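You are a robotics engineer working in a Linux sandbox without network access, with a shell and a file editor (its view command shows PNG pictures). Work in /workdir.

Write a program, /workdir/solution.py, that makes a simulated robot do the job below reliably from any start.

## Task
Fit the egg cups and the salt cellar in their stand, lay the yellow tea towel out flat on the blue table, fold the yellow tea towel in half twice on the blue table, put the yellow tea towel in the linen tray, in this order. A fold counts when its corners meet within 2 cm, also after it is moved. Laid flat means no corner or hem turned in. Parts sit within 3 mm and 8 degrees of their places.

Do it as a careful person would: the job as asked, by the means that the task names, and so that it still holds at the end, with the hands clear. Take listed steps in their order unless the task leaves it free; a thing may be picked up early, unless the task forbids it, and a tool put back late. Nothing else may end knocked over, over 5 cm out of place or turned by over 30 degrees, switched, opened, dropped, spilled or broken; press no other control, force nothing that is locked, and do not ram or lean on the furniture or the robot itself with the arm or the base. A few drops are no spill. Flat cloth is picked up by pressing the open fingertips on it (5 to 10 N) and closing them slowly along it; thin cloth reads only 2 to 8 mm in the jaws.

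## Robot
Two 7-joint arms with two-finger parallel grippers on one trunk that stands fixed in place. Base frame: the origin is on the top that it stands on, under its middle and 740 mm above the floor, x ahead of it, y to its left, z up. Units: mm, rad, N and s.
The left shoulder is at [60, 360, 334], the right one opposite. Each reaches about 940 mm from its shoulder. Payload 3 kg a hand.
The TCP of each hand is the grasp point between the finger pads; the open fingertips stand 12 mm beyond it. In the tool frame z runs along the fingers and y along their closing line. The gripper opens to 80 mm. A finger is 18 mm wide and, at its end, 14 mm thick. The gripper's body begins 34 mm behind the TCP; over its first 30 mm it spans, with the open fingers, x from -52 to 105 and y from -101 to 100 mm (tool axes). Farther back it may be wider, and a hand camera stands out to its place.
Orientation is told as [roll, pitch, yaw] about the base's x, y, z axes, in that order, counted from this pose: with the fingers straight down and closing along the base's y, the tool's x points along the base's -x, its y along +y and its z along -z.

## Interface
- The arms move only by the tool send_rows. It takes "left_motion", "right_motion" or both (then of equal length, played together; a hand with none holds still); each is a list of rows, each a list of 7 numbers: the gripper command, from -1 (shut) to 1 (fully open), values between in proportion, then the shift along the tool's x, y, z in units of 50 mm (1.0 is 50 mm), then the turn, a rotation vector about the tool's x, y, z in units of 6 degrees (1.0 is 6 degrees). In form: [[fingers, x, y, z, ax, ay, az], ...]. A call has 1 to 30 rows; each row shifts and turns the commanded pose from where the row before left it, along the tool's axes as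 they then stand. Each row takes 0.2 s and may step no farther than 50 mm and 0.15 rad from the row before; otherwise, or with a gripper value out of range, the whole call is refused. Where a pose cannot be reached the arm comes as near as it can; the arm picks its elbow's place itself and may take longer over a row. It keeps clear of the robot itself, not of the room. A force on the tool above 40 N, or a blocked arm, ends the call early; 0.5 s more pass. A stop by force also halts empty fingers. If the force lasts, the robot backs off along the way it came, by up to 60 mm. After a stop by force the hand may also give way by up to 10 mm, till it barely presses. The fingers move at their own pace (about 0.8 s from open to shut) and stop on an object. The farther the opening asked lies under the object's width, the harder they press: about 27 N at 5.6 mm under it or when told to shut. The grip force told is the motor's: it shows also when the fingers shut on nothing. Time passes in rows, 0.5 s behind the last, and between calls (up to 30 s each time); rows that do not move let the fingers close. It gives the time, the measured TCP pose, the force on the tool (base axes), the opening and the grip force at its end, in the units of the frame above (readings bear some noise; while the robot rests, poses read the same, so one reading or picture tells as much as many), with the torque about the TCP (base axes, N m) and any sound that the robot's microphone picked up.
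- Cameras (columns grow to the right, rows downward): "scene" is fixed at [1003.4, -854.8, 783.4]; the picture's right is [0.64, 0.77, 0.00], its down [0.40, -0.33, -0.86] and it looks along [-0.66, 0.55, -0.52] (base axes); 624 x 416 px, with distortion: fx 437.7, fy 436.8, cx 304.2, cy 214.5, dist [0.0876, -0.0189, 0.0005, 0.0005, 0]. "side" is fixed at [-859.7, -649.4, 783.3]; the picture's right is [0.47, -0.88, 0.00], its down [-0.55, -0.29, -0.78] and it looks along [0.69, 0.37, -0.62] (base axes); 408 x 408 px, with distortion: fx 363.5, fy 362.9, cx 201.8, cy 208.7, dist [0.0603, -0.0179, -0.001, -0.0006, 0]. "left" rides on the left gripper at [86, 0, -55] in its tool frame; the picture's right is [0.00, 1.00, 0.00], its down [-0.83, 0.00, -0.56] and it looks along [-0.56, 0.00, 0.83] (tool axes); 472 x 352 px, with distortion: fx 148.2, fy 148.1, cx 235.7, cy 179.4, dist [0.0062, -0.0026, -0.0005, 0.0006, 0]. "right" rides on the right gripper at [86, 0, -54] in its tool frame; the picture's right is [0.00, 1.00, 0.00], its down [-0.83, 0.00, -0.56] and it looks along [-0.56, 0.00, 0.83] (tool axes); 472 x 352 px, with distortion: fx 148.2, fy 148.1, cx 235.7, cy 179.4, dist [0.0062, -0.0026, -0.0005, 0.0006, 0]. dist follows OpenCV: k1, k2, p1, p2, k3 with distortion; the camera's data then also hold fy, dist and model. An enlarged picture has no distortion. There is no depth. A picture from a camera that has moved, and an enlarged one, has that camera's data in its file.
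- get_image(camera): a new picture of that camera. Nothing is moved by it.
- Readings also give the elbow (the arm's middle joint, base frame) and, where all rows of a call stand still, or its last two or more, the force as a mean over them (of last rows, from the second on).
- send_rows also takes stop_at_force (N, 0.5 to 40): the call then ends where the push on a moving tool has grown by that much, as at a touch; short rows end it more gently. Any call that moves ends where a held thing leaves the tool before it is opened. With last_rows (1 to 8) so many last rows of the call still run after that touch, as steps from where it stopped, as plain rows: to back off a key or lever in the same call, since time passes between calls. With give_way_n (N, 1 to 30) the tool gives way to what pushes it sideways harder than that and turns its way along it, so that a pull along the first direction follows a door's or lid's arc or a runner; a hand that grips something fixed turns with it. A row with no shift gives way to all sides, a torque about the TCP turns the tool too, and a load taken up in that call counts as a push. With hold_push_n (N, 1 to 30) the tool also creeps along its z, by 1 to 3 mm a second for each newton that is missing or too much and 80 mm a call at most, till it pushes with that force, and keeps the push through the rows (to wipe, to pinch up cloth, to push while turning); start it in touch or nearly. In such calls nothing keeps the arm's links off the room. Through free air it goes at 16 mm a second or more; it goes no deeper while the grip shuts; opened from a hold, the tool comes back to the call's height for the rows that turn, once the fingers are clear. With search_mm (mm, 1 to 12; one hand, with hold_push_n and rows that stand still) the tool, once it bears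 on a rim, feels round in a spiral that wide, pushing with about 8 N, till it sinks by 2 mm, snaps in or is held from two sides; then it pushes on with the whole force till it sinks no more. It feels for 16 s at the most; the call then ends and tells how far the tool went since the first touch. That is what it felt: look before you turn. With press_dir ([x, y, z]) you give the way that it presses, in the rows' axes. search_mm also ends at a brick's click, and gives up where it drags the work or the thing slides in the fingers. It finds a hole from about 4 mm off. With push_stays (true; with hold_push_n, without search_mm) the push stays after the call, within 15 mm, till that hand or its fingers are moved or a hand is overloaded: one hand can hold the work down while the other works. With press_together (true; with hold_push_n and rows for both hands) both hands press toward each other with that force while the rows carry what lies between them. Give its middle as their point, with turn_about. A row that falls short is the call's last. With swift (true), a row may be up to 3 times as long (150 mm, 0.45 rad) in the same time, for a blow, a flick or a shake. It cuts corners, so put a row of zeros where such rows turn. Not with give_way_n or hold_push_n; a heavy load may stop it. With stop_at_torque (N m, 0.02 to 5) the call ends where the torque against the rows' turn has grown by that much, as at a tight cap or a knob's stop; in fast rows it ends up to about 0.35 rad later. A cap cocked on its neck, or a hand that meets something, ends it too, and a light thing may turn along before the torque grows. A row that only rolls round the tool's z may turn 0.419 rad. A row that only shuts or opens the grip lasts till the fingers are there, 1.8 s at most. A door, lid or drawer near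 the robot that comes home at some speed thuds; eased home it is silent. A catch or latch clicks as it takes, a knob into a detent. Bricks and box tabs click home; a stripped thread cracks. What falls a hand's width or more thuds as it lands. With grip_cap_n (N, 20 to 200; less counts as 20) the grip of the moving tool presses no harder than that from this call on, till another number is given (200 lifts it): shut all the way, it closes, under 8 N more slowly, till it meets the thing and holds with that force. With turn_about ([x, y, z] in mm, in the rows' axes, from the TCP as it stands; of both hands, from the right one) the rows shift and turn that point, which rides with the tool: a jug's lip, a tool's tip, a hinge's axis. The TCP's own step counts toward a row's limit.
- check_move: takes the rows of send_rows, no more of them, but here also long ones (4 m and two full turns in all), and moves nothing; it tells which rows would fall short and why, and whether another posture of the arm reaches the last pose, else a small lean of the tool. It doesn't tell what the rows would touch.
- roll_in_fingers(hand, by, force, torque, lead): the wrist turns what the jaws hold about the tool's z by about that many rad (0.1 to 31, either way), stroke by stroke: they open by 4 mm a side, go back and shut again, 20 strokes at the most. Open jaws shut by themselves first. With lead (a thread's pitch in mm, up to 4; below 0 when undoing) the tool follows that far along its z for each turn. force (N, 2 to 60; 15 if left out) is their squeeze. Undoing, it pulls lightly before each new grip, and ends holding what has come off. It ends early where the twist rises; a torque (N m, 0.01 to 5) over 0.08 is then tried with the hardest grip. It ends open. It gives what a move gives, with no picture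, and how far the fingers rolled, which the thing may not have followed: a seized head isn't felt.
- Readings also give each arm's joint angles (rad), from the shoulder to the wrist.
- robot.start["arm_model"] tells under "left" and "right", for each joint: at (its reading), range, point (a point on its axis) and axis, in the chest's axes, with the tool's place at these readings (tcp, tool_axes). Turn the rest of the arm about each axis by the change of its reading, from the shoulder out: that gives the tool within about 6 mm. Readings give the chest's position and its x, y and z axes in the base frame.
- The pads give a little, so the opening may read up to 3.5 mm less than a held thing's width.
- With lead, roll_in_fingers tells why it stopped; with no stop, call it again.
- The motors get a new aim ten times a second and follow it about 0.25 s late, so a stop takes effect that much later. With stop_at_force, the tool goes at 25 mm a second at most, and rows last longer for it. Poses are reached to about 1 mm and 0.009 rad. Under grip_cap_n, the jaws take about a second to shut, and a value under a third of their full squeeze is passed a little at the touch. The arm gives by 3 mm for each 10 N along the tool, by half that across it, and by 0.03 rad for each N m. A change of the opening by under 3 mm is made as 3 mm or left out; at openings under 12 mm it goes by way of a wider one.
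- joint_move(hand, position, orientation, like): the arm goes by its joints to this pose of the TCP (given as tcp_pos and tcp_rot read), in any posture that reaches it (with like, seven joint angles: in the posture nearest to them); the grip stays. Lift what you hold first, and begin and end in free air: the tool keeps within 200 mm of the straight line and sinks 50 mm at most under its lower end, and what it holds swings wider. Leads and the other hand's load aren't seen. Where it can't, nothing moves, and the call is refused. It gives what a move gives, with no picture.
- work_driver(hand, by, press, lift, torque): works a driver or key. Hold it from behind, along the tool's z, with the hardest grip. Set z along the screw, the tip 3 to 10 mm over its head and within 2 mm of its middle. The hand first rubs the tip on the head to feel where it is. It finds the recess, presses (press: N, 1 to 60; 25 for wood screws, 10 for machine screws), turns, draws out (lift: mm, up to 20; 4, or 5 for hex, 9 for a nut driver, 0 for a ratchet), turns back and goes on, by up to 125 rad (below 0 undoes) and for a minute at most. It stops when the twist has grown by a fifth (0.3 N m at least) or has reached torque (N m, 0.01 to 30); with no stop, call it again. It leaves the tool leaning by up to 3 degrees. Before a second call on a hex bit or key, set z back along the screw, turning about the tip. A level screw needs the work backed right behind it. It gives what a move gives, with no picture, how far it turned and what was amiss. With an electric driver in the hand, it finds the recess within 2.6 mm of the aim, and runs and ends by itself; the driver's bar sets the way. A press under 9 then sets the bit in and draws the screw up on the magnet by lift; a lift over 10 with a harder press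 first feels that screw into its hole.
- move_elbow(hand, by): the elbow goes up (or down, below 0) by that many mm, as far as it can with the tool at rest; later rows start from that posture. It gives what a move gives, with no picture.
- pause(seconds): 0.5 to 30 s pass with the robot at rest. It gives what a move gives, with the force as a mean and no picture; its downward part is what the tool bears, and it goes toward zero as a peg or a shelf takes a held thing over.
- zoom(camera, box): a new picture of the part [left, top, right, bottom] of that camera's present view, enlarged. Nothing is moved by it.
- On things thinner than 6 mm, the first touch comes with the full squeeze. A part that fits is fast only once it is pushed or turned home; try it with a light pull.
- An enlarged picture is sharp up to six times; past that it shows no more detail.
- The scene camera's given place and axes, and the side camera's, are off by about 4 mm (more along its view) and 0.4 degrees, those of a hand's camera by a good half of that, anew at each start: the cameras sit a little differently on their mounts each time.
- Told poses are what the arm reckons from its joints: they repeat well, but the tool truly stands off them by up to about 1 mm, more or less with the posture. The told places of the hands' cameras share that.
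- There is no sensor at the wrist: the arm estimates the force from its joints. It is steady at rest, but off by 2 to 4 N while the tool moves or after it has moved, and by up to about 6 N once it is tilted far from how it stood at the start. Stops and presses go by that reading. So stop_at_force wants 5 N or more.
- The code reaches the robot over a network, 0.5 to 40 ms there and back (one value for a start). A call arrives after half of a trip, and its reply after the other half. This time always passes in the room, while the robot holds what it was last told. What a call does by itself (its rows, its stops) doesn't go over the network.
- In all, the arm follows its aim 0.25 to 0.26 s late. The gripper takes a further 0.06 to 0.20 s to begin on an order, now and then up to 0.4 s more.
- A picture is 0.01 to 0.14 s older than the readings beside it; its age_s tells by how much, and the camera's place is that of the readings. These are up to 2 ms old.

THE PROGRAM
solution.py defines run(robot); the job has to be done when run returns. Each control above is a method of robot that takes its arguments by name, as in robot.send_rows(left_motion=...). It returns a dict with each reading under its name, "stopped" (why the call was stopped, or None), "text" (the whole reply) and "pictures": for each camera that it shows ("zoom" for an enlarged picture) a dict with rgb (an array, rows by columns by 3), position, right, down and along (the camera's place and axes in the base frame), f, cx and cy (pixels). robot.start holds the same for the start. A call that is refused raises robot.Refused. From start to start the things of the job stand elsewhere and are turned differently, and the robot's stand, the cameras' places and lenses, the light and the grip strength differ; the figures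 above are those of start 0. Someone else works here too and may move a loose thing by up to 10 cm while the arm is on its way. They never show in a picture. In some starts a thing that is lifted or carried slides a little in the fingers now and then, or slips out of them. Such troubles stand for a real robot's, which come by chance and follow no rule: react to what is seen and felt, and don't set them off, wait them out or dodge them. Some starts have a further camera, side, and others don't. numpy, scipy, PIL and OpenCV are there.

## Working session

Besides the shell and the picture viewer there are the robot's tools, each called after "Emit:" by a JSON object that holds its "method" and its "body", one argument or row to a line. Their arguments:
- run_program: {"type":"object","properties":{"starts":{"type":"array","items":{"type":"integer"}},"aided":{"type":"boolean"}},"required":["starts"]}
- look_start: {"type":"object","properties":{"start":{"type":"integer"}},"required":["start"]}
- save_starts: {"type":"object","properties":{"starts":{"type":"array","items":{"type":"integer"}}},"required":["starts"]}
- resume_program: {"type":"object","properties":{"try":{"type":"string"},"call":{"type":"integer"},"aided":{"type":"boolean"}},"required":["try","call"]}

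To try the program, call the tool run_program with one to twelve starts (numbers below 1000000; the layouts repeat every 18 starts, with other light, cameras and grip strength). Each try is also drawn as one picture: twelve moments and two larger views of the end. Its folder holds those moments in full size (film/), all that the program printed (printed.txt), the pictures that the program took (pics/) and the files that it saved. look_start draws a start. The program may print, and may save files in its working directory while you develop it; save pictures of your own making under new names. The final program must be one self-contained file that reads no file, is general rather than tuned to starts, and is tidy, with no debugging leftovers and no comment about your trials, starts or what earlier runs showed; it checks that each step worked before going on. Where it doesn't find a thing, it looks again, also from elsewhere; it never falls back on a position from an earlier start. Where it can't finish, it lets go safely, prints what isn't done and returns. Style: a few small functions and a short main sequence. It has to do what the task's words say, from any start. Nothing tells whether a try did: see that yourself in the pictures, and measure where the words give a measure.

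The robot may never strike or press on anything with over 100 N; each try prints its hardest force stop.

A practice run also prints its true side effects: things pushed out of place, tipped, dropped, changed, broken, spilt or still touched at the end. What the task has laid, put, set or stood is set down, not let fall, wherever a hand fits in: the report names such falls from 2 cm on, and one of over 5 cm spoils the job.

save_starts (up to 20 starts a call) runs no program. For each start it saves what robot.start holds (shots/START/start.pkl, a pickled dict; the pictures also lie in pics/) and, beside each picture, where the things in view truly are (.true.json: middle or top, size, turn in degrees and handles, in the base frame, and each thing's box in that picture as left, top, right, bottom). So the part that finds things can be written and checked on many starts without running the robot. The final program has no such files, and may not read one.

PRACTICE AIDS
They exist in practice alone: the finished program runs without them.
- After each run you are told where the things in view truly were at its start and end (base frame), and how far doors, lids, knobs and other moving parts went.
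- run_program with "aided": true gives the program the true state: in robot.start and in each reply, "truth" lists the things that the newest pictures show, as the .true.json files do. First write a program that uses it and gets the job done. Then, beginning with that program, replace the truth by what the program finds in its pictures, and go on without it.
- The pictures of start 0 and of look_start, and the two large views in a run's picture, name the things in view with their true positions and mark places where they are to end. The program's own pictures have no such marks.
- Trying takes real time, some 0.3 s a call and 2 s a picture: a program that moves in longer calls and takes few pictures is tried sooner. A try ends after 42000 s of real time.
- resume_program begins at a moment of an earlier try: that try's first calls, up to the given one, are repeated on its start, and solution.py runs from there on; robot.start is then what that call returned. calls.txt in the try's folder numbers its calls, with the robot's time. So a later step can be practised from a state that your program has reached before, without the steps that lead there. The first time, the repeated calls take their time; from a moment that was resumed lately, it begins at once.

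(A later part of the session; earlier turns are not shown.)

```bash
cd /workdir/dev; cat parts/e1_reach.py parts/e2_parts.py parts/e3_fit.py parts/f1_tray.py
```

```text
# ---------------------------------------------------------------- finding ways for an arm

YAWS = np.radians(np.arange(0, 360, 15.0))
RESTS = {"left": ((130.0, 380.0), 400.0, -np.pi / 2), "right": ((-30.0, -850.0), 460.0, -2.0)}


def joints_of(rig, hand):
    return np.array(rig.state[hand + "_joint angles"])


def awkwardness(joints):
    """A cost for postures that are twisted or near the ends of the joints' ranges."""
    room = np.minimum(joints - JOINT_LOW, JOINT_HIGH - joints)
    return 4 * abs(joints[..., 2]) + 2 * abs(joints[..., 4]) + 300 * (np.maximum(0, 0.3 - room) ** 2).sum(-1)


class Space:
    """The room that one arm has, with the other one in a given posture and with things on the table."""

    def __init__(self, table, hand, other_joints, things=()):
        self.table, self.hand = table, hand
        self.feet = np.vstack([foot_balls(h) for h in HANDS] + [(*SHOULDER[h][:2], 60.0, 98.0) for h in HANDS])
        other = arm_balls(OTHER[hand], other_joints) + [0, 0, 0, 26]
        self.fixed = np.vstack([table.obstacles, other, *things])

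    def clearance(self, joints, floor=0.0):
        """How near the arm comes, in these postures, to anything; the walls behind the table included."""
        balls = arm_balls(self.hand, joints)
        walls = ((TABLE_HALF + [110, 45] - self.table.of(balls) * [-1, 1]).min(-1) - balls[..., 3]).min(-1)
        top = (balls[..., :-4, 2] - balls[..., :-4, 3]).min(-1) - floor
        return np.min([gap(balls[..., 2:, :], self.fixed), gap(balls[..., 9:, :], self.feet), walls, top,
                       gap(balls[..., 11:, :], balls[..., :4, :])], axis=0)

    def best_postures(self, ways):
        """For each list of poses: the best posture for the first, from which the others can follow, and its cost."""
        last_joint = np.linspace(JOINT_LOW[6] + 0.1, JOINT_HIGH[6] - 0.1, max(56, 1500 // len(ways)))
        joints = postures(self.hand, ways, last_joint).swapaxes(1, 2)
        able = ((joints > JOINT_LOW + 0.05) & (joints < JOINT_HIGH - 0.05)).all((2, 3)) & (abs(joints[..., 2]) < 1.2).all(2)
        costs = np.full(able.shape, np.inf)
        crowding = np.maximum(0, 24 - self.clearance(joints[able])) ** 2 / 10
        costs[able] = (awkwardness(joints[able]) + crowding).max(-1)
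        return joints[np.arange(len(ways)), costs.argmin(-1), 0], costs.min(-1)

    def over(self, xy, z, yaw):
        """A posture with the hand pointing down over a point of the table's frame, and its cost."""
        joints, costs = self.best_postures(np.array([[pose(self.table.at(xy), z, y)] for y in YAWS]))
        best = np.argmin(costs + 8 * abs(wrap(YAWS - yaw - self.table.angle)))
        return joints[best], costs[best]

    def way(self, start, goal, attempt=0):
        """Postures that lead from one to another with the hand high, pointing down and clear of everything; or None."""
        ends = np.array([start, goal])
        places, rooms = links(self.hand, ends)[0], self.clearance(ends, 45.0)

        def free(first, second, count=14):
            joints = np.linspace(first, second, count)
            tcp, axes, _ = links(self.hand, joints)
            wanted = np.minimum(22, (rooms - 4 + length(tcp[..., None, :] - places) / 8).min(-1))
            high = tcp[..., 2] > np.minimum(155, (places[:, 2] - 6 + length(tcp[..., None, :] - places) / 12).min(-1))
            return ((self.clearance(joints, 45.0) > wanted) & (axes[..., 2, 2] < -0.5) & high).all(0)

        if not attempt and free(start, goal, 30):
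            return [goal]
        random = np.random.default_rng(attempt)
        for spread in (0.4, 0.7, 1.0):
            vias = start + (goal - start) * random.uniform(-0.1, 1.1, (1200, 1))
            vias += random.normal(size=vias.shape) * [1, 1, 0.7, 1, 0.7, 1, 1] * random.uniform(0.2, 1, (1200, 1)) * spread
            vias = np.clip(vias, JOINT_LOW + 0.1, JOINT_HIGH - 0.1)
            vias = vias[free(vias, vias, 1)][:250]
            pairs = itertools.product(vias[free(start, vias)][:60], vias[free(vias, goal)][:60])
            for first, second in sorted(pairs, key=lambda w: length(np.diff([start, *w, goal], axis=0)).sum())[:300]:
                if free(first, second, 20) and free(start, first, 30) and free(second, goal, 30):
                    return [first, second, goal][int(np.array_equal(first, second)):]
        return None


def present_space(rig, table, hand):
    return Space(table, hand, joints_of(rig, OTHER[hand]))


def step_to(rig, hand, joints, splits=2):
    """Takes an arm to a posture by its joints, in several legs if need be. Tells whether it got there."""
    tcp, axes, _ = links(hand, joints)
    angles = Rotation.from_matrix(axes @ DOWN).as_euler("xyz")
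    try:
        reply = rig.call("joint_move", hand=hand, position=tcp.tolist(), orientation=angles.tolist(), like=joints.tolist())
    except Trouble:
        halfway = (joints_of(rig, hand) + joints) / 2
        return splits > 0 and step_to(rig, hand, halfway, splits - 1) and step_to(rig, hand, joints, splits - 1)
    rig.aim[hand] = rig.measured(hand, bearing(hand, tcp) - 0.785 * SIDE[hand])
    return length(rig.aim[hand][:3] - tcp) < 10


def travel(rig, table, hand, goal):
    """Takes an arm to a posture. Tells whether there was a way."""
    for attempt in range(3):
        way = present_space(rig, table, hand).way(joints_of(rig, hand), goal, attempt)
        if way is None or all(step_to(rig, hand, joints) for joints in way):
            return way is not None
    return False


def hover(rig, table, hand, xy, z, yaw):
    """Takes a hand, pointing down, over a point of the table's frame. Tells whether there was room for it."""
    joints, cost = present_space(rig, table, hand).over(xy, z, yaw)
    return cost < 20 and travel(rig, table, hand, joints)


def straighten(rig, table, hand):
    """Brings an arm whose elbow has wandered back into its best posture."""
    if abs(joints_of(rig, hand)[2]) > 0.3:
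        joints, costs = present_space(rig, table, hand).best_postures(rig.aim[hand][None, None])
        if costs[0] < 60:
            travel(rig, table, hand, joints[0])


def rest_posture(table, hand):
    return Space(table, hand, np.zeros(7)).over(*RESTS[hand])[0]


def rest(rig, table, hand):
    """Takes an arm out of the other's way."""
    goal = rest_posture(table, hand)
    for _ in range(3):
        if length(joints_of(rig, hand) - goal) < 0.2 or travel(rig, table, hand, goal):
            return
        rig.move({hand: [shifted(rig.aim[hand], *(-40 * axes_of(rig.aim[hand])[:, 2]))]})
    raise Trouble(f"the {hand} arm finds no way to its rest")


def pitched(xy, z, yaw, pitch):
    return pose(xy, z, yaw, pitch * heading(yaw))


# ---------------------------------------------------------------- seeing the cups and the salt cellar

def probe(view, grid, floor, offsets):
    """The colours at points set off from a grid: away from the camera, to its left and up. Also, where all are seen."""
    away = unit(grid - view.position[:2])[..., None, :]
    offsets = np.asarray(offsets, float)
    points = grid[..., None, :] + away * offsets[:, :1] + across(away) * offsets[:, 1:2]
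    colour, seen = view.sample(lifted(points, floor + offsets[:, 2]))
    return colour, seen.all(-1)


def rings(radii, z, angles):
    return np.vstack([lifted(radius * heading(angles), z) for radius in radii])


def cup_score(view, grid, floor):
    """How much each point looks like the place of an egg cup: a white rim that is darker within."""
    colour, seen = probe(view, grid, floor, rings((17.5, 21.5, 26), 52, np.arange(12) * np.pi / 6))
    inner, rim, outer = np.split(colour, 3, axis=-2)
    paler = np.tanh(np.minimum(rim[..., 0] - inner[..., 0], length((rim - outer)[..., :2])) / 0.2)
    return (paler.mean(-1) - paler.std(-1) / 2) * seen * (abs(rim[..., 1:].mean(-2)).max(-1) < 0.4)


def salt_score(view, grid, floor):
    """How much each point looks like the place of the salt cellar: a barrel, bluer than the table, under a metal cap."""
    barrel = [(-14, 0, 33), (-13, 0, 43), (-12, 0, 51), (-10, 7, 48), (-10, -7, 48), (-11, 8, 38), (-11, -8, 38)]
    beside = [(0, v, z) for v in (-19, 19) for z in (22, 32, 42)]
    foot_and_cap = [(-19, 0, 0), (-16, 9, 0), (-16, -9, 0), (-11, 0, 62), (-9, 6, 61), (-9, -6, 61)]
    colour, seen = probe(view, grid, floor, barrel + beside + foot_and_cap)
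    around = colour[..., 7:, 1].reshape(*seen.shape, 4, 3).mean(-1).min(-1, keepdims=True)
    around = np.minimum(around, np.percentile(view.colour[..., 1], 20) + 0.1 + 0.3 * (floor > 0))
    return np.tanh((around - colour[..., :7, 1]).mean(-1) / 0.3) * seen


class Kind:
    """A kind of part: how it is told and how surely, where it is gripped, and the radii of its foot and its hole."""

    def __init__(self, name, score, doubt, height, grip, opening, foot, hole):
        self.name, self.score, self.doubt, self.height, self.grip = name, score, doubt, height, grip
        self.opening, self.foot, self.hole = opening, foot, hole

    def find(self, view, grid, floor):
        """The points of a grid where such a part stands, each with its score; the plainest first."""
        scores = self.score(view, grid, floor)
        found = []
        while scores.max() > 0.45:
            near = length(grid - grid.reshape(-1, 2)[scores.argmax()])
            weights = np.maximum(0, scores - 0.85 * scores.max()) * (near < 15)
            found.append((scores.max(), (grid * weights[..., None]).sum((0, 1)) / weights.sum()))
            scores[near < 46] = 0
        return found

    def balls(self, xy, floor):
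        radius = 24.0 if self is CUP else 16.0
        return np.array([(*xy, floor + z, radius) for z in (radius, self.height + 3 - radius)])


CUP = Kind("an egg cup", cup_score, doubt=4.5, height=52.0, grip=45.0, opening=66.0, foot=16.0, hole=17.5)
SALT = Kind("the salt cellar", salt_score, doubt=7.0, height=70.0, grip=62.0, opening=52.0, foot=12.5, hole=14.0)
STAND_TOP, HOLE_FLOOR = 16.0, 8.0


def round_edge(view, guess, reach, z, radius, spread, weights=None):
    """The middle of a round edge, told from its side toward the camera: by any change, or by these weights of colour."""
    grid = lattice(guess - reach, guess + reach, reach / 24)
    colour, _ = probe(view, grid, z, rings((radius - 0.5, radius + 0.5), 0, np.pi + np.linspace(-spread, spread, 25)))
    change = np.subtract(*np.split(colour, 2, axis=-2))
    scores = np.tanh((length(change[..., :2]) if weights is None else change @ weights) / 0.15).mean(-1)
    return grid.reshape(-1, 2)[ndimage.gaussian_filter(scores, 1).argmax()]


def square(xy, reach, z):
    return lifted(xy + QUARTERS * reach, z)


def holes_of(stand, kind):
    centre, angle = stand
    return centre + turned(QUARTERS * 40 if kind is CUP else np.zeros((1, 2)), angle)


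class Part:
    def __init__(self, kind, xy, floor=0.0):
        self.kind, self.xy, self.floor = kind, xy, floor


class Setting:
    """The stand, the parts that sit in it and those that do not, as far as the views show them."""

    def __init__(self, table, views, salt_seated):
        grid = table.at(lattice((-260, -615), (370, 200), 2.0))
        off_tray = lambda points: inside(table.of(points), *table.tray, TRAY_HALF) < -20
        *self.stand, plain = STAND.find(views, lambda g, _: (inside(table.of(g), 0, 0, TABLE_HALF) > 40) & off_tray(g))
        floor = np.where(inside(grid, *self.stand, STAND.half) > 0, HOLE_FLOOR, 0.0)[..., None]
        parts = [Part(SALT, self.stand[0], HOLE_FLOOR)] if salt_seated else []
        for kind, count in ((CUP, 4), (SALT, 1 - salt_seated)):
            count += len(parts)
            sightings = [(score - length(xy - view.position[:2]) / 3000, xy)
                         for view in views for score, xy in kind.find(view, grid, floor)]
            for _, xy in sorted(sightings, key=lambda sighting: -sighting[0]):
                if len(parts) < count and off_tray(xy) and all(length(xy - p.xy) > 35 for p in parts):
                    seated = length(holes_of(self.stand, kind) - xy).min() < kind.doubt + 4
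                    parts.append(Part(kind, xy, HOLE_FLOOR if seated else STAND_TOP * (inside(xy, *self.stand, STAND.half) > 0)))
        self.seated = [p for p in parts if p.floor == HOLE_FLOOR]
        self.loose = [p for p in parts if p.floor != HOLE_FLOOR]
        self.whole = plain > 0.3 and len(parts) == 5

    def things(self, but=None):
        return [p.kind.balls(p.xy, p.floor) for p in self.loose + self.seated if p is not but]

    def free_holes(self, kind):
        return [hole for hole in holes_of(self.stand, kind) if all(length(hole - p.xy) > 25 for p in self.seated)]


def survey_parts(rig, table, first, salt_seated=False):
    """Looks at the parts from more and more sides, till all are found. Only a close look tells if the salt sits well."""
    rest(rig, table, "left")
    foot = table.of(SHOULDER["right"])
    way = angle_of(np.array([100.0, -200.0]) - foot)
    field = lifted(table.at([(x, y) for x in (-150, 380) for y in (-600, 0)]))
    views = []
    for turn in np.roll((0.0, -0.9, 1.2, 0.5, -0.45), first):
        if hover(rig, table, "right", foot + 310 * heading(way + turn), 380, way + turn + np.pi):
            views.append(look(rig, "right", field))
            setting = Setting(table, views, salt_seated)
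            if setting.whole:
                return setting
    if not views:
        raise Trouble("the right arm cannot get over the parts")
    return Setting(table, views + fixed_views(rig, field), salt_seated)


# ---------------------------------------------------------------- fitting the parts in their stand

PITCHES = np.array([0.0, 0.2, -0.2, 0.4, -0.4, 0.6, -0.6, 0.8, -0.8, -1.0])
FITTING_PITCHES = 4
NEAREST_HOLE = 160.0
SURVEYS = 10


class Reach:
    """A way for a hand to come down on a point: its pose there, its posture above, and what that costs."""

    def __init__(self, hand, low, joints, cost):
        self.hand, self.low, self.joints, self.cost = hand, low, joints, cost

    def approach(self, rig, table):
        rest(rig, table, OTHER[self.hand])
        if not travel(rig, table, self.hand, self.joints):
            return False
        self.low[3] = wrap(self.low[3], rig.aim[self.hand][3])
        return rig.can({self.hand: [self.low]})


def backed(low):
    """A pose above another, from which the fingers point at it."""
    return shifted(low, dz=80.0) - np.concatenate([85 * axes_of(low)[..., :2, 2], 0 * low[..., 2:]], -1)


def reaches(rig, table, hand, xy, z, things, slant=False, pitches=PITCHES):
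    """For each pitch of the hand, the best way to come down on a point: straight down or, slanting, along the fingers."""
    low = np.array([pitched(xy, z, yaw, pitch) for pitch in pitches for yaw in YAWS])
    ways = np.stack([backed(low), low] if slant else [shifted(low, dz=80.0), low, backed(low)], 1)
    joints, costs = Space(table, hand, rest_posture(table, OTHER[hand]), things).best_postures(ways)
    costs = costs + np.nan_to_num(abs(joints[:, 6] - joints_of(rig, hand)[6])) + 15 * np.repeat(abs(pitches), len(YAWS))
    best = costs.reshape(len(pitches), -1).argmin(1) + np.arange(len(pitches)) * len(YAWS)
    return [Reach(hand, low[k], joints[k], costs[k]) for k in best]


def free_spot(table, setting, part):
    """A bare place on the table that both hands reach with ease."""
    grid = lattice((100, -200), (320, 200), 10.0).reshape(-1, 2)
    others = [p.xy for p in setting.loose + setting.seated if p is not part] + [*holes_of(setting.stand, CUP)]
    room = np.minimum(length(grid[:, None] - table.of(others)).min(1), 30 - inside(grid, *table.tray, TRAY_HALF))
    return table.at(grid[np.argmin(length(grid - [200, -50]) + 5 * np.maximum(0, 130 - room))])


def choose_reaches(rig, table, setting, part, hole):
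    """Ways to take a part and bring it to a hole or, if that is too awkward, to a free spot. The best come first."""
    kind, things, spot = part.kind, setting.things(part), free_spot(table, setting, part)
    options = []
    for hand in HANDS:
        idle = 8 * (length(joints_of(rig, hand) - rest_posture(table, hand)) < 0.2)
        takes = reaches(rig, table, hand, part.xy, part.floor + kind.grip, things, slant=True)
        if hole is not None:
            puts = reaches(rig, table, hand, hole, HOLE_FLOOR + kind.grip, things, pitches=PITCHES[:FITTING_PITCHES])
            options += [(take.cost + put.cost + idle, take, put, True) for take, put in zip(takes, puts)]
        if length(spot - part.xy) > 40:
            puts = reaches(rig, table, hand, spot, kind.grip, things)
            options += [(take.cost + put.cost + idle + 40, take, put, False) for take, put in zip(takes, puts)]
    return [option[1:] for option in sorted(options, key=lambda option: option[0]) if option[0] < 160]


def look_closely(rig, hand, part, reach):
    """Where a part stands, if it is still within that reach of where it was seen."""
    view = look(rig, hand, square(part.xy, reach + 45, 30))
    found = part.kind.find(view, lattice(part.xy - reach, part.xy + reach, 0.6), part.floor)
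    if not found:
        raise Trouble(f"{part.kind.name} is no longer where it was")
    return found[0][1]


def take_part(rig, part, reach):
    hand, low, high = reach.hand, reach.low, rig.aim[reach.hand]
    low[:2] = part.xy = look_closely(rig, hand, part, 28.0)
    rig.opening[hand] = part.kind.opening
    rig.go({hand: [shifted(low, *(-45 * axes_of(low)[:, 2]))]}, step=16.0)
    if rig.move({hand: [low]}, stop_at_force=10.0):
        raise Trouble(f"the fingers met something on their way to {part.kind.name}")
    rig.grip([hand], 0.0)
    rig.go({hand: [shifted(low, dz=14), high]}, step=24.0)
    check_part(rig, hand)


def check_part(rig, hand):
    if rig.width(hand) < 15 or not rig.holds(hand):
        raise Trouble("the part is not in the fingers")


def release_part(rig, hand, kind):
    """Opens the fingers and takes them up along their own line."""
    low = rig.aim[hand] = rig.measured(hand)
    rig.grip([hand], min(rig.width(hand) + 12, kind.opening))
    rig.go({hand: [shifted(low, dz=24), backed(low)]}, step=24.0)


def set_down(rig, hand, kind, low):
    """Lowers a part till it stands on whatever is under it."""
    rig.move({hand: [shifted(low, dz=14)]}, step=24.0, stop_at_force=12.0)
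    rig.move({hand: [shifted(low, dz=-1)]}, step=3.0, stop_at_force=6.0)
    release_part(rig, hand, kind)


def refit_stand(rig, hand, setting):
    view = look(rig, hand, square(setting.stand[0], 90, STAND_TOP))
    centre, angle, plain = STAND.fit([view], *setting.stand)
    if plain < 0.25 or length(centre - setting.stand[0]) > 18:
        raise Trouble("the stand is no longer where it was")
    setting.stand = centre, angle
    return view


def nearest(points, xy):
    return points[np.argmin(length(points - xy))]


def seat_part(rig, setting, kind, reach):
    """Brings the foot of the part over its hole, by seeing the two together, and lowers it in."""
    hand, low, hang = reach.hand, reach.low, kind.grip
    view = refit_stand(rig, hand, setting)
    hole = round_edge(view, nearest(holes_of(setting.stand, kind), low[:2]), 6.0, STAND_TOP, kind.hole, 2.2, [-1.0, 0.0, 0.0])
    tcp = rig.measured(hand)
    offset = round_edge(look(rig, hand, square(tcp[:2], 30, tcp[2] - hang)), tcp[:2], 8.0, tcp[2] - hang, kind.foot, 1.3) - tcp[:2]
    for attempt in range(4):
        rig.go({hand: [np.r_[hole - offset, STAND_TOP + hang + 10, low[3:]]]}, step=20.0)
        check_part(rig, hand)
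        hole = round_edge(look(rig, hand, square(hole, 30, STAND_TOP)), hole, 3.0, STAND_TOP, kind.hole, 1.2, [-1.0, 0.0, 0.0])
        aim = np.r_[hole - offset + 1.2 * (attempt > 0) * heading(low[3] + 2.1 * attempt), STAND_TOP + hang + 3, low[3:]]
        rig.go({hand: [aim]}, step=4.0)
        rig.aim[hand] = rig.measured(hand)
        rig.move({hand: [aim, shifted(aim, dz=HOLE_FLOOR - STAND_TOP - 3.5)]}, step=2.0, stop_at_force=6.0)
        sunk = rig.measured(hand)[2] - hang < HOLE_FLOOR + 3
        if sunk:
            break
    release_part(rig, hand, kind)
    refit_stand(rig, hand, setting)
    part = Part(kind, nearest(holes_of(setting.stand, kind), hole), HOLE_FLOOR)
    seen = part.xy if sunk else look_closely(rig, hand, part, 14.0)
    if length(seen - part.xy) < kind.doubt:
        setting.seated.append(part)
    else:
        setting.loose.insert(0, Part(kind, seen, STAND_TOP - 3))


def move_part(rig, table, setting, part, hole):
    """Takes a part to a hole or, with none or if it cannot go there directly, to a free spot."""
    for take, put, direct in choose_reaches(rig, table, setting, part, hole)[:8]:
        space = Space(table, take.hand, rest_posture(table, OTHER[take.hand]))
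        if space.way(take.joints, put.joints) and take.approach(rig, table):
            break
    else:
        raise Trouble(f"no arm can get at {part.kind.name}")
    hand, kind = take.hand, part.kind
    take_part(rig, part, take)
    try:
        if not put.approach(rig, table):
            raise Trouble(f"the arm cannot bring {kind.name} to its place")
        check_part(rig, hand)
        if direct:
            setting.loose.remove(part)
            return seat_part(rig, setting, kind, put)
    except Trouble:
        if rig.holds(hand) and take.approach(rig, table):
            set_down(rig, hand, kind, take.low)
        raise
    set_down(rig, hand, kind, put.low)
    part.xy, part.floor = put.low[:2], 0.0


def ease_stand(rig, table, setting):
    """Draws the stand a little away from an arm's foot, if its holes are too near that for any hand."""
    centre, angle = setting.stand
    foot = nearest(np.array([SHOULDER[h][:2] for h in HANDS]), centre)
    way = unit(centre - foot)
    shift = min(NEAREST_HOLE - length(holes_of(setting.stand, CUP) - foot).min(), 42 - table.eased)
    if shift < 8 or setting.seated:
        return
    for part in setting.loose:
        if inside(part.xy, centre + shift * way, angle, STAND.half) > -(35 if part.kind is CUP else 75):
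            move_part(rig, table, setting, part, None)
    point = centre + 42 * heading(wrap(angle, angle_of(way), np.pi / 2))
    options = [r for h in HANDS for r in reaches(rig, table, h, point, STAND_TOP + 13, setting.things(), pitches=PITCHES[:1])]
    reach = next((r for r in sorted(options, key=lambda r: r.cost) if r.cost < 160 and r.approach(rig, table)), None)
    if reach:
        hand = reach.hand
        refit_stand(rig, hand, setting)
        rig.opening[hand] = 0.0
        rig.go({hand: [shifted(reach.low, dz=3)]}, step=16.0)
        rig.press([hand], 3.0)
        rig.move({hand: [shifted(rig.aim[hand], *shift * way)]}, step=4.0)
        drawn = (rig.measured(hand) - reach.low)[:2]
        rig.rise([hand], 110, step=24.0)
        rig.grip([hand], CUP.opening)
        setting.stand, table.eased = (centre + drawn, angle), table.eased + length(drawn)
        refit_stand(rig, hand, setting)


def fill_stand(rig, table):
    """Fits all the parts, the cups first and beginning with the holes nearest to the right arm's foot."""
    setting = survey_parts(rig, table, 0)
    for attempt in range(1, SURVEYS):
        try:
            ease_stand(rig, table, setting)
            for _ in range(10):
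                if not setting.loose:
                    break
                part = min(setting.loose, key=lambda p: (-p.floor, p.kind is SALT, length(p.xy - setting.stand[0])))
                hole = nearest(np.array(setting.free_holes(part.kind)), part.xy if part.floor else SHOULDER["right"][:2])
                move_part(rig, table, setting, part, hole)
        except Trouble as trouble:
            print("Looking again, because", trouble)
            for hand in HANDS:
                if rig.aim[hand][2] < 120:
                    release_part(rig, hand, CUP)
        setting = survey_parts(rig, table, attempt // 2, any(p.kind is SALT for p in setting.seated))
        if len(setting.seated) == 5:
            table.stand, table.obstacles = setting.stand, np.vstack([table.obstacles, *setting.things()])
            return
    raise Trouble("not all the parts sit in their stand")


# ---------------------------------------------------------------- moving the tray

TRAY_ASIDE = np.array([180.0, 508.0, 0.0])
TRAY_FLOOR = 5.0


def see_tray(rig, table):
    """Looks down on the tray, from further places if it is not where it was."""
    centre, angle = table.tray
    for spot in (centre, (150.0, 380.0), (150.0, 150.0)):
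        if hover(rig, table, "left", np.maximum(spot, (120, 0)), 350, -np.pi / 2):
            view = look(rig, "left", square(table.at(spot), 260, 15))
            found = TRAY.fit([view], table.at(centre), angle + table.angle)
            if found[2] < 0.6:
                found = TRAY.find([view], lambda grid, _: length(table.of(grid) - centre) < 170)
            if found[2] > 0.4:
                table.tray = table.of(found[0]), wrap(found[1] - table.angle, angle, np.pi)
                return view
    raise Trouble("the tray is not to be seen")


def rim_poses(table, places):
    """The left hand's poses on the rim of a long side while the tray goes through places: x, y and turn."""
    options = []
    for turn, pitch, along in itertools.product((0.0, np.pi), (0.0, 0.15, -0.2, -0.4), (0.0, 40.0, 80.0)):
        points = table.at([place[:2] + turned((along, -113.0), place[2]) for place in places])
        yaws = places[:, 2] + table.angle + turn
        middles = bearing("left", points) - 0.785
        yaws = yaws + 2 * np.pi * np.round((middles - yaws).mean() / (2 * np.pi))
        poses = np.array([pitched(point, 29.0, yaw, pitch) for point, yaw in zip(points, yaws)])
        crowding = 45 - gap(hand_balls(poses[:, :3], axes_of(poses)), np.vstack([MAST_BALLS, foot_balls("left")]))
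        cost = strain("left", poses) + np.maximum(0, crowding) + 200 * np.maximum(0, abs(yaws - middles) - 2.4)
        options.append((cost.max() + 20 * abs(pitch) + along / 10, poses))
    return min(options, key=lambda option: option[0])[1]


def slide_tray(rig, table, *places):
    """Takes the tray by its rim and slides it through places, as often as it takes to get it to the last one."""
    hand = "left"
    rest(rig, table, "right")
    for _ in range(5):
        see_tray(rig, table)
        miss = np.r_[table.tray] - places[-1]
        if length(miss[:2]) < 15 and abs(miss[2]) < 0.08:
            return
        places = places if length(miss[:2]) > 60 else places[-1:]
        corners = np.array([np.r_[table.tray], *places])
        way = np.vstack([np.linspace(a, b, 4, endpoint=False) for a, b in zip(corners, corners[1:])] + [corners[-1]])
        poses = rim_poses(table, way)
        joints, costs = present_space(rig, table, hand).best_postures(shifted(poses[0], dz=100)[None, None])
        if not np.isfinite(costs[0]) or not travel(rig, table, hand, joints[0]):
            break
        poses[:, 3] += wrap(poses[0, 3], rig.aim[hand][3]) - poses[0, 3]
        rig.opening[hand] = 32.0
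        rig.go({hand: [shifted(poses[0], dz=23)]}, step=18.0)
        if not rig.move({hand: [poses[0]]}, stop_at_force=10.0):
            rig.grip([hand], 0.0)
            if rig.holds(hand):
                rig.move({hand: list(poses[1:])}, step=16.0)
                table.tray = (way[k := length(poses - rig.aim[hand]).argmin(), :2], way[k, 2])
            rig.aim[hand] = rig.measured(hand)
            rig.grip([hand], 20.0)
        rig.rise([hand], 130, step=26.0)
    raise Trouble("the tray cannot be brought to its place")
```

```bash
cd /workdir/dev; cat parts/c_vision.py devlib.py cupdev.py clothdev.py trace.py e41.py e30.py resume.py
```

```text
# ---------------------------------------------------------------- pictures

CAMERA_PLACE = np.array([86.0, 0.0, -55.0])
CAMERA_AXES = np.array([[0.0, 1.0, 0.0], [-0.83, 0.0, -0.56], [-0.56, 0.0, 0.83]])


class View:
    """A picture, as brightness, warmth (red over blue) and yellowness (green over the two), all logarithmic."""

    def __init__(self, picture, state, hand=None):
        self.position = np.array(picture["position"], float)
        self.axes = np.array([picture[key] for key in ("right", "down", "along")], float)
        self.matrix = np.array([picture["f"], picture.get("fy", picture["f"]), picture["cx"], picture["cy"]])
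        self.dist = np.array(picture.get("dist", np.zeros(5)), float)
        red, green, blue = np.moveaxis(np.log(picture["rgb"] + np.float32(6)), -1, 0)
        self.colour = np.dstack([(red + green + blue) / 3, red - blue, 2 * green - red - blue]).astype(np.float32)
        self.size = np.array(red.shape[::-1])
        self.nearness = self.hiding(state, hand)

    def pixels(self, points):
        local = (np.asarray(points, float) - self.position) @ self.axes.T
        flat = local[..., :2] / np.maximum(local[..., 2:], 1e-3)
        r2 = np.minimum(dot(flat, flat), 6.0)
        return flat * (1 + self.dist[0] * r2 + self.dist[1] * r2 ** 2) * self.matrix[:2] + self.matrix[2:]

    def hiding(self, state, hand):
        """For each pixel, one over the distance of the arm or the mast that it shows."""
        balls = [arm_balls(h, state[h + "_joint angles"])[:-len(HAND_BALLS) - 2 if h == hand else None] for h in HANDS]
        balls = np.vstack(balls + [MAST_BALLS] + [foot_balls(h) for h in HANDS])
        grid = np.dstack(np.meshgrid(*[np.arange(0, n, 4.0) + 1.5 for n in self.size]))
        rays = unit(lifted((grid - self.matrix[2:]) / self.matrix[:2], 1.0) @ self.axes)
        way = balls[:, :3] - self.position
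        hits = rays @ way.T > np.sqrt(np.maximum(length(way) ** 2 - balls[:, 3] ** 2, 1.0))
        nearness = (hits / np.maximum(length(way) - balls[:, 3] / 2, 1.0)).max(-1)
        if hand:
            x, y, z = np.moveaxis(rays @ Rotation.from_euler("xyz", state[hand + "_tcp_rot"]).as_matrix() @ DOWN, -1, 0)
            nearness[(-x > 1.05 * z) & (abs(y) < -0.8 * x) | (-x > 2.0 * z)] = 1.0
        return cv2.resize(nearness.astype(np.float32), tuple(self.size), interpolation=cv2.INTER_LINEAR)

    def sample(self, points):
        """The colours at a grid of points, and which of them can be seen."""
        at = np.clip(self.pixels(points), -9, 9999).astype(np.float32).reshape(len(points), -1, 2)
        colour = cv2.remap(self.colour, at, None, cv2.INTER_LINEAR, borderMode=cv2.BORDER_REPLICATE)
        nearness = cv2.remap(self.nearness, at, None, cv2.INTER_LINEAR, borderValue=1.0).reshape(points.shape[:-1])
        return colour.reshape(points.shape), nearness * length(points - self.position) < 1


def zoomed(rig, camera, pixels, size):
    """A picture that is enlarged to those pixels of a camera's view."""
    pixels = np.clip(pixels, 0, size)
    half = np.clip(size * max(np.ptp(pixels, axis=0) / size) / 2 + size / 100, size / 12, size / 2)
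    middle = np.clip((pixels.min(0) + pixels.max(0)) / 2, half, size - half)
    picture = rig.call("zoom", camera=camera, box=np.r_[middle - half, middle + half].round().tolist())["pictures"]["zoom"]
    return View(picture, rig.state, camera if camera in HANDS else None)


def look(rig, hand, points=None):
    """A picture by a hand's camera: whole, or enlarged to the given points."""
    if points is None:
        return View(rig.call("get_image", camera=hand)["pictures"][hand], rig.state, hand)
    lens, tool = rig.robot.start["pictures"][hand], rig.measured(hand)
    local = ((points - tool[:3]) @ axes_of(tool) - CAMERA_PLACE) @ CAMERA_AXES.T
    pixels = local[:, :2] / np.maximum(local[:, 2:], 1.0) * lens["f"] + [lens["cx"], lens["cy"]]
    return zoomed(rig, hand, pixels, np.array(lens["rgb"].shape[1::-1]))


def fixed_views(rig, points):
    """Pictures by the cameras that are fixed in the room, enlarged to the given points."""
    views = []
    for camera in set(rig.robot.start["pictures"]) - set(HANDS):
        lens = View(rig.robot.start["pictures"][camera], rig.state)
        views.append(zoomed(rig, camera, lens.pixels(points), lens.size))
    return views


def inside(points, centre, angle, half):
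    """How far points lie inside a rectangle."""
    return (half - abs(turned(points - centre, -angle))).min(-1)


class Box:
    """A rectangular thing: its half sides, the heights of its rim, and whether it is warmer than what is round it."""

    def __init__(self, half, heights, warm):
        self.half, self.heights, self.sign = np.array(half), heights, 1.0 if warm else -1.0
        self.step = self.half.min() / 16
        self.normals = np.repeat([(1.0, 0.0), (0.0, 1.0), (-1.0, 0.0), (0.0, -1.0)], 30, axis=0)
        self.outline = (self.normals + across(self.normals) * np.tile(np.linspace(-0.85, 0.85, 30), 4)[:, None]) * self.half

    def edges(self, views, centre, angle, width):
        """How plainly its edges show at that place, and what share of them is in view."""
        points, normals = centre + turned(self.outline, angle), turned(self.normals, angle)
        probes = points[:, None] + normals[:, None] * width * np.array([-1.5, -1, -0.5, 0.5, 1, 1.5])[:, None]
        total, counts = 0.0, 0
        for view in views:
            facing = dot(view.position[:2] - points, normals) > 0
            colour, seen = view.sample(lifted(probes, np.where(facing, *self.heights)))
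            total += (seen.all(1) * np.tanh(self.sign * (colour[:, :3, 1] - colour[:, 3:, 1]).mean(1) / 0.6)).sum()
            counts += seen.all(1)
        return total / max(counts.sum(), 40), (counts > 0).mean()

    def fit(self, views, centre, angle):
        """Its middle and its turn, from a near guess, and how plainly it shows there."""
        size = self.half.mean()
        place = np.r_[centre, angle * size]
        for width in self.step * np.array([1.2, 0.35]):
            place = optimize.minimize(
                lambda v: -self.edges(views, v[:2], v[2] / size, width)[0], place, method="Nelder-Mead",
                options={"initial_simplex": place + np.eye(4, 3) * width, "xatol": width / 20, "fatol": 1e-3}).x
        plain, share = self.edges(views, place[:2], place[2] / size, self.step)
        return place[:2], place[2] / size, plain * min(1.0, share / 0.5)

    def find(self, views, allowed):
        """Like fit, without a guess. allowed tells at which points, and with which turn, its middle may be."""
        grid = lattice((-800, -1100), (1300, 1100), self.step)
        samples = [view.sample(lifted(grid, self.heights[1])) for view in views]
        warmth = sum(seen * np.clip((colour[..., 1] - 0.15) / 0.2, -1, 1) for colour, seen in samples)
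        warmth = (self.sign * warmth / np.sqrt(np.maximum(sum(seen for _, seen in samples), 1))).astype(np.float32)
        reach = (int(length(self.half) / self.step) + 5) * self.step
        patch = lattice((-reach, -reach), (reach + 1, reach + 1), self.step)
        found = []
        for angle in np.radians(np.arange(-90, 90 if np.ptp(self.half) else 0, 4.0)):
            depth = inside(patch, 0.0, angle, self.half) / self.step
            kernel = np.select([depth > 3, depth > -3], [0.25, np.clip(2 * depth, -1, 1)]).astype(np.float32)
            score = np.where(allowed(grid, angle), cv2.filter2D(warmth, -1, kernel, borderType=cv2.BORDER_CONSTANT), -np.inf)
            found.append((score.max(), *grid.reshape(-1, 2)[score.argmax()], angle))
        _, x, y, angle = max(found)
        return self.fit(views, (x, y), angle)

# ======================= development only
import os, time, builtins, traceback, pickle
np.set_printoptions(precision=1, suppress=True, linewidth=200, formatter={'float': lambda v: '%.1f' % v, 'int': lambda v: '%d' % v})
def log(*a):
    with open('log.txt', 'a') as f: builtins.print(*a, file=f)
def rep(*a):
    log('REP',*a)
    with open('rep.txt','a') as f: builtins.print(*a,file=f)
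def S(a): return str(np.round(np.asarray(a,float)).astype(int).tolist()).replace(' ','')
try: START = int(os.getcwd().split('start')[-1])
except Exception: START = 0
VAR = START // 18
class Dev:
    truth = {}; n = 0; t0 = time.time(); k = 0; tag = ''; table = None; cams = {}
def note_truth(r):
    for name in {t['name'] for t in r.get('truth') or []}:
        Dev.truth[name] = [t for t in r['truth'] if t['name'] == name]
_call = Rig.call
def dev_call(self, name, **k):
    t = time.time(); r = _call(self, name, **k); note_truth(r); Dev.n += 1
    if name == 'check_move':
        if 'short' in r['text']: log('#%d' % Dev.n, 'check', r['text'][:260].replace('\n', ' | '))
    elif name in ('zoom','get_image'):
        p=next(iter(r['pictures'].values())) if name=='get_image' else r['pictures']['zoom']; Dev.k+=1; f='s%02d_%s_%s'%(Dev.k,Dev.tag,k['camera'][0])
        cv2.imwrite(f+'.png',np.ascontiguousarray(p['rgb'][:,:,::-1])); log('#%d'%Dev.n,f)
        pickle.dump(({a:b for a,b in p.items() if a!='rgb'},{a:b for a,b in self.state.items() if a not in('pictures','truth')},dict(Dev.truth)),open(f+'.pkl','wb'))
    elif 'left_tcp_pos' in r:
        hs = [h for h in HANDS if h + '_motion' in k or k.get('hand') == h] or list(HANDS); T=Dev.table
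        def P(h):
            m=self.measured(h); return np.r_[T.of(m),m[2],np.degrees(m[3]-T.angle),np.degrees(m[4:]@T.axes.T)] if T else np.r_[m[:3],np.degrees(m[3:])]
        log('#%d' % Dev.n, name[:9], 't', r['t'], *['%s %s F%s w%s/%s q%s e%s' % (h[0], P(h), S(r[h + '_wrist_force']), r[h + '_width'], r[h + '_grip_force'], str([round(v, 2) for v in r[h + '_joint angles']]).replace(' ', ''), S(r[h + '_elbow'])) for h in hs],
            (r['stopped'] or '')[:90], *[(a, r[a]) for a in r if name!='move_elbow' and any(w in a for w in('reach','short','sound','heard'))])
        if r['stopped'] and 'its limit' in r['stopped']: rep('!%s #%d'%(r['stopped'].split(' at ')[1][:5],Dev.n),Dev.tag)
    return r
Rig.call = dev_call
def snap(rig, tag, xy=(190,100), z=0, r=380, cam='scene'):
    old=Dev.tag; Dev.tag=tag
    if cam not in Dev.cams: Dev.cams[cam] = rig.robot.start['pictures'].get(cam) or rig.call('get_image', camera=cam)['pictures'][cam]
    p = Dev.cams[cam]; d = np.r_[Dev.table.at(xy),z] - p['position']; z = d @ p['along']; u = p['f'] * (d @ p['right']) / z + p['cx']; v = p['f'] * (d @ p['down']) / z + p['cy']; w = p['f'] * r / z
    H, W = p['rgb'].shape[:2]; w=min(w,W/2); u=np.clip(u,w,W-w); v=np.clip(v,w*H/W,H-w*H/W)
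    rig.call('zoom', camera=cam, box=[float(u - w), float(v - w * H / W), float(u + w), float(v + w * H / W)]); Dev.tag=old
def guarded(f):
    def run(robot):
        note_truth(robot.start)
        try: f(robot)
        except Exception as e:
            log(traceback.format_exc()); rep('EXC #%d'%Dev.n, repr(e)[:150], [x.name for x in traceback.extract_tb(e.__traceback__)][2:])
        log('REAL', int(time.time() - Dev.t0))
    return run
def true_table():
    t=Dev.truth['blue table'][0]; Dev.table=Table(t['top'][:2],wrap(np.radians(t['yaw'])+np.pi/2)); return Dev.table
def tw(): return Dev.truth['yellow tea towel'][0]
def tc(): c=np.array(tw()['own_corners']); return np.c_[Dev.table.of(c),c[:,2]]
def tell(tag,*more):
    if 'yellow tea towel' not in Dev.truth: return rep(tag,*more)
    c=tc(); rep(tag,'#%d'%Dev.n,tw()['lies_open'],'top',int(tw()['top_z']),S([length(c[i]-c[i-1]) for i in range(4)]),*more); log('corners',S(c))
def gaps(): c=tc(); return S([length(c[i]-c[j]) for i,j in((0,3),(1,2),(0,1),(2,3),(0,2),(1,3))])
def watch(name,after=None):
    f=globals()[name]
    def g(*a,**k):
        old=Dev.tag; Dev.tag=name if name not in('survey','towel_on_table','pinch','stretch') else old; log('>>',name)
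        try: r=f(*a,**k)
        finally: Dev.tag=old
        if after: after(r,*a,**k)
        return r
    globals()[name]=g
def truth_of(kind): return np.array([t['centre'] for t in Dev.truth['banded egg cup' if kind is CUP else 'blue salt cellar']])
def true_stand(): t=Dev.truth['egg cup stand'][0]; return np.array(t['centre'][:2]),np.radians(t['yaw'])
def perr(kind,xy): P=truth_of(kind)[:,:2]; return (nearest(P,xy)-xy)
def F1(a): return str(np.round(np.asarray(a,float),1).tolist()).replace(' ','')
def w_sp(st,rig,T,*a):
    rep('survey #%d t%d'%(Dev.n,rig.state['t']),st.whole,'stand',S(st.stand[0]-true_stand()[0]),'seated',len(st.seated),'loose',*['%s%d'%('c' if p.kind is CUP else 's',length(perr(p.kind,p.xy))) for p in st.loose])
watch('survey_parts',w_sp)
watch('look_closely',lambda r,rig,h,p,reach: log('close',F1(perr(p.kind,r)),F1(r-p.xy)))
watch('take_part',lambda r,rig,p,re: log('took',re.hand,'cost',int(re.cost),'w',rig.width(re.hand)))
watch('round_edge',lambda r,v,g,reach,z,rad,*a: log('edge',rad,F1(r-g),'true',F1(nearest(holes_of(true_stand(),CUP if rad>15 else SALT),r)-r if z==STAND_TOP else perr(CUP if rad>15 else SALT,r))))
watch('refit_stand',lambda r,rig,h,st: log('refit',F1(st.stand[0]-true_stand()[0]),F1(np.degrees(wrap(st.stand[1]-true_stand()[1],0,np.pi/2)))))
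def w_seat(r,rig,st,kind,re):
    P=truth_of(kind); k=np.argmin(length(P[:,:2]-re.low[:2])); rep('seat #%d'%Dev.n,re.hand[0],'p%.1f'%length(re.low[4:]),len(st.seated),'off %.0f z%d'%(length(holes_of(true_stand(),kind)-P[k,:2]).min(),P[k,2]))
watch('seat_part',w_seat)
watch('set_down',lambda r,rig,h,kind,low: rep('set_down #%d'%Dev.n,h[0],S(Dev.table.of(low))))
watch('ease_stand',lambda r,rig,T,st: log("eased",T.eased))
watch('move_part'); watch('choose_reaches',lambda r,*a: log('options',[(t.hand[0],round(length(t.low[4:]),1),int(t.cost),int(p.cost),d) for t,p,d in r[:8]]))
watch('travel',lambda r,*a: r or log('NO WAY'))
def print(*a): rep('P#%d'%Dev.n,*a)
def true_tray(T):
    t=Dev.truth['linen tray inside'][0]; return np.r_[T.of(t['top']),wrap(np.radians(t["yaw"])-T.angle+np.pi/2,T.tray[1] if T.tray else 0.7,np.pi)]
def sizes(p): c=p.corners; return S([length(c[i]-c[i-1]) for i in range(4)])
def w_survey(p,rig,T,hands=HANDS,*a,**k):
    c=tc()
    if len(hands)<2: return
    if p.area>.8*TOWEL.prod():
        k=[np.argmin(length(c[:,:2]-x)) for x in p.corners]; log('corners',S(c))
        rep('F#%d'%Dev.n,'z'+S(c[k,2]),'off'+S(length(c[k,:2]-p.corners)),'tip'+S(length(p.tips-p.corners)),'m%d'%p.misfit(TOWEL),'FLAT'*bool(p.is_flat()))
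    else: rep('sv#%d'%Dev.n,'A%.2f'%(p.area/TOWEL.prod()),*([sizes(p),'m%d'%min(p.misfit(TOWEL/2),p.misfit(ONCE_FOLDED))] if 'fold' in Dev.tag or 'load' in Dev.tag else []))
watch('survey',w_survey)
watch('pinch',lambda r,rig,T,spots,*a,**k: rep('p'+Dev.tag.replace('pinch_','')[:3],*['%s%s/%d'%(h[0],rig.width(h),rig.state[h+'_grip_force']) if rig.width(h)>1.2 else h[0]+'X' for h in spots]))
watch('stretch',lambda r,*a: rep('span',int(r)))
_pt=pinch_tip
def pinch_tip(rig,T,h,p,tip,*a):
    log('tip',S(tip)); rep('e%d a%d'%(length(tc()[:,:2]-tip).min(),np.degrees(p.angles[length(p.edge-tip).argmin()]))); return _pt(rig,T,h,p,tip,*a)
watch('pinch_tip'); watch('press_corners',lambda r,*a: r and rep('ramp')); watch('lay_out',lambda r,rig,T,i: rep('in' if i else 'out'))
watch('see_tray',lambda r,rig,T: log('tray',S(np.r_[T.tray]*[1,1,57.3]),'err',F1((np.r_[T.tray]-true_tray(T))*[1,1,57.3])))
watch('slide_tray',lambda r,rig,T,*a: rep('tray #%d'%Dev.n,S(true_tray(T)*[1,1,57.3])))
watch('check_cameras',lambda r,rig,T: rep('cam',*[F1(rig.camera_error[h]) for h in HANDS]))
def w_pm(rig,T,p):
    c=tc()[:,:2]; m=[(c[i]+c[i-1])/2 for i in range(4)]; log('mid err',F1(nearest(np.array(m),p.near)-p.near),F1(nearest(np.array(m),p.far)-p.far)); return _pm(rig,T,p)
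_pm=pinch_middle; pinch_middle=w_pm
def close_ups(rig,T,tag):
    old=Dev.tag; Dev.tag=tag; c=tc()
    m=c.mean(0)[:2]; h=min(HANDS,key=lambda h: length(T.of(rig.aim[h])-m))
    if rig.aim[h][2]>200: look(rig,h,square(T.at(m),50,8))
    Dev.tag=old
_fo=fold_once
def fold_once(rig,T,p):
    try: return _fo(rig,T,p)
    finally: rep('FOLD1',S(sorted(eval(gaps()))[:2])); log(S(tc()))
_fa=fold_again
def fold_again(rig,T,p):
    try: return _fa(rig,T,p)
    finally: close_ups(rig,T,'corner')
def w_lh(rig,T,drop,end):
    if drop<200: snap(rig,'ruck',(260,28),0,220)
    return _lh(rig,T,drop,end)
_lh=lay_hanging; lay_hanging=w_lh
watch('load_tray',lambda r,rig,T,p: (snap(rig,'loaded',T.tray[0],0,220),0))
for n in 'fetch_towel hold_corners hold_long_edge pinch_corners pinch_middle pinch_fold lay_hanging grip_edge fold_once fold_again drop_towel'.split(): watch(n)
watch('flatten',lambda r,rig,*a: snap(rig,'flat'))
_ft=find_table
def find_table(rig): Dev.table=_ft(rig); return Dev.table
_c2=Rig.call
def traced(self,name,**k):
    r=_c2(self,name,**k)
    if getattr(Dev,'trace',0) and name=='send_rows': log('   C',S(tc()))
    return r
Rig.call=traced
def print(*a): rep('P#%d'%Dev.n,*a)
_fs=fill_stand
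def fill_stand(rig,T):
    try: _fs(rig,T)
    except Trouble as e: rep('PARTS FAILED'); T.stand=true_stand(); rest(rig,T,'left')
SURVEYS=4
def pat(rig,T,p):
    h='right'; path=[T.pose(h,p.corners[2]+turned(unit((1.,-.5)),p.turn)*o,15,np.pi/2) for o in(-48,-20,-10)]
    for q,z in zip(path,(17,14,9.5)): q[2]=tip_drop(q)+z
    rig.opening[h]=0.; rig.go({h:[T.pose(h,T.of(path[0]),100,np.pi/2)]}); rig.go({h:path[:1]},step=22.); rig.move({h:path[1:]},step=7.); rig.press([h],1.2); rig.rise([h],35); rig.opening[h]=40.; lift(rig,T,[h],130)
def stack(): c=tc(); c=c[np.argsort(c[:,2])]; return 'G%d x%s y%s z%s'%(max(eval(gaps())),S(c[:,0]-c[0,0]),S(c[:,1]-c[0,1]),S(c[:,2]))
_fo2=fold_once
def fold_once(rig,T,p):
    Dev.trace=1
    try: return _fo2(rig,T,p)
    except Trouble: Dev.trace=0; raise
_fa2=fold_again
def fold_again(rig,T,p):
    try: p=_fa2(rig,T,p)
    except Trouble: Dev.trace=0; raise
    finally: rep('F2',stack())
    if START%2: pat(rig,T,p); p=survey(rig,T); rep('PAT',stack()); close_ups(rig,T,'corner')
    return p
watch('load_tray',lambda *a: (setattr(Dev,'trace',0),rep('LD',stack())))
class Enough(BaseException): pass
_c3=Rig.call
def capped(self,name,**k):
    if Dev.n==CAP: rep('CAP'); Dev.n+=1; raise KeyError('cap')
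    return _c3(self,name,**k)
Rig.call=capped; CAP=950
ROUNDS=4
watch('towel_in_tray',lambda r,rig,T: rep('intray',len(r),int((inside(r,*T.tray,TRAY_HALF)<4).sum()) if len(r) else 0))
watch('empty_tray'); watch('check_tray',lambda r,rig,T: (close_ups(rig,T,'corner'),rep('CHECK',gaps())))
_run=run
@guarded
def run(robot):
    _run(robot); rig=Rig(robot); snap(rig,'end',Dev.table.tray[0],0,220); tell('END',gaps(),'t',int(Dev.time))
_dc=Rig.call
def dc(self,name,**k):
    r=_dc(self,name,**k); Dev.time=r.get('t',getattr(Dev,'time',0)); return r
Rig.call=dc
def variant():
    try:
        f='/workdir/dev/var.txt'; v=open(f).read().split('\n'); open(f,'w').write('\n'.join(v[1:])); rep('VAR',v[0]); return eval('dict(%s)'%v[0])
    except Exception as e: rep('novar',repr(e)); return {}
def resumed(robot):
    rig=Rig(robot); L=START%18
    T=Dev.table=Table((210,-100),0) if L in(2,4,6,8,11,13,16,17) else Table((290,134),-np.pi/4) if L in(0,5,7,15) else Table((290,205),-np.pi/4)
    P=robot.start.setdefault('pictures',{})
    for c in('scene','left','right'):
        if c not in P: P[c]=rig.call('get_image',camera=c)['pictures'][c]
    r=true_tray(T); T.tray=(r[:2],r[2]); T.stand=true_stand(); rig.opening={h:0. if rig.state[h+'_grip_force']>5 else rig.width(h) for h in HANDS}
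    return rig,T
```

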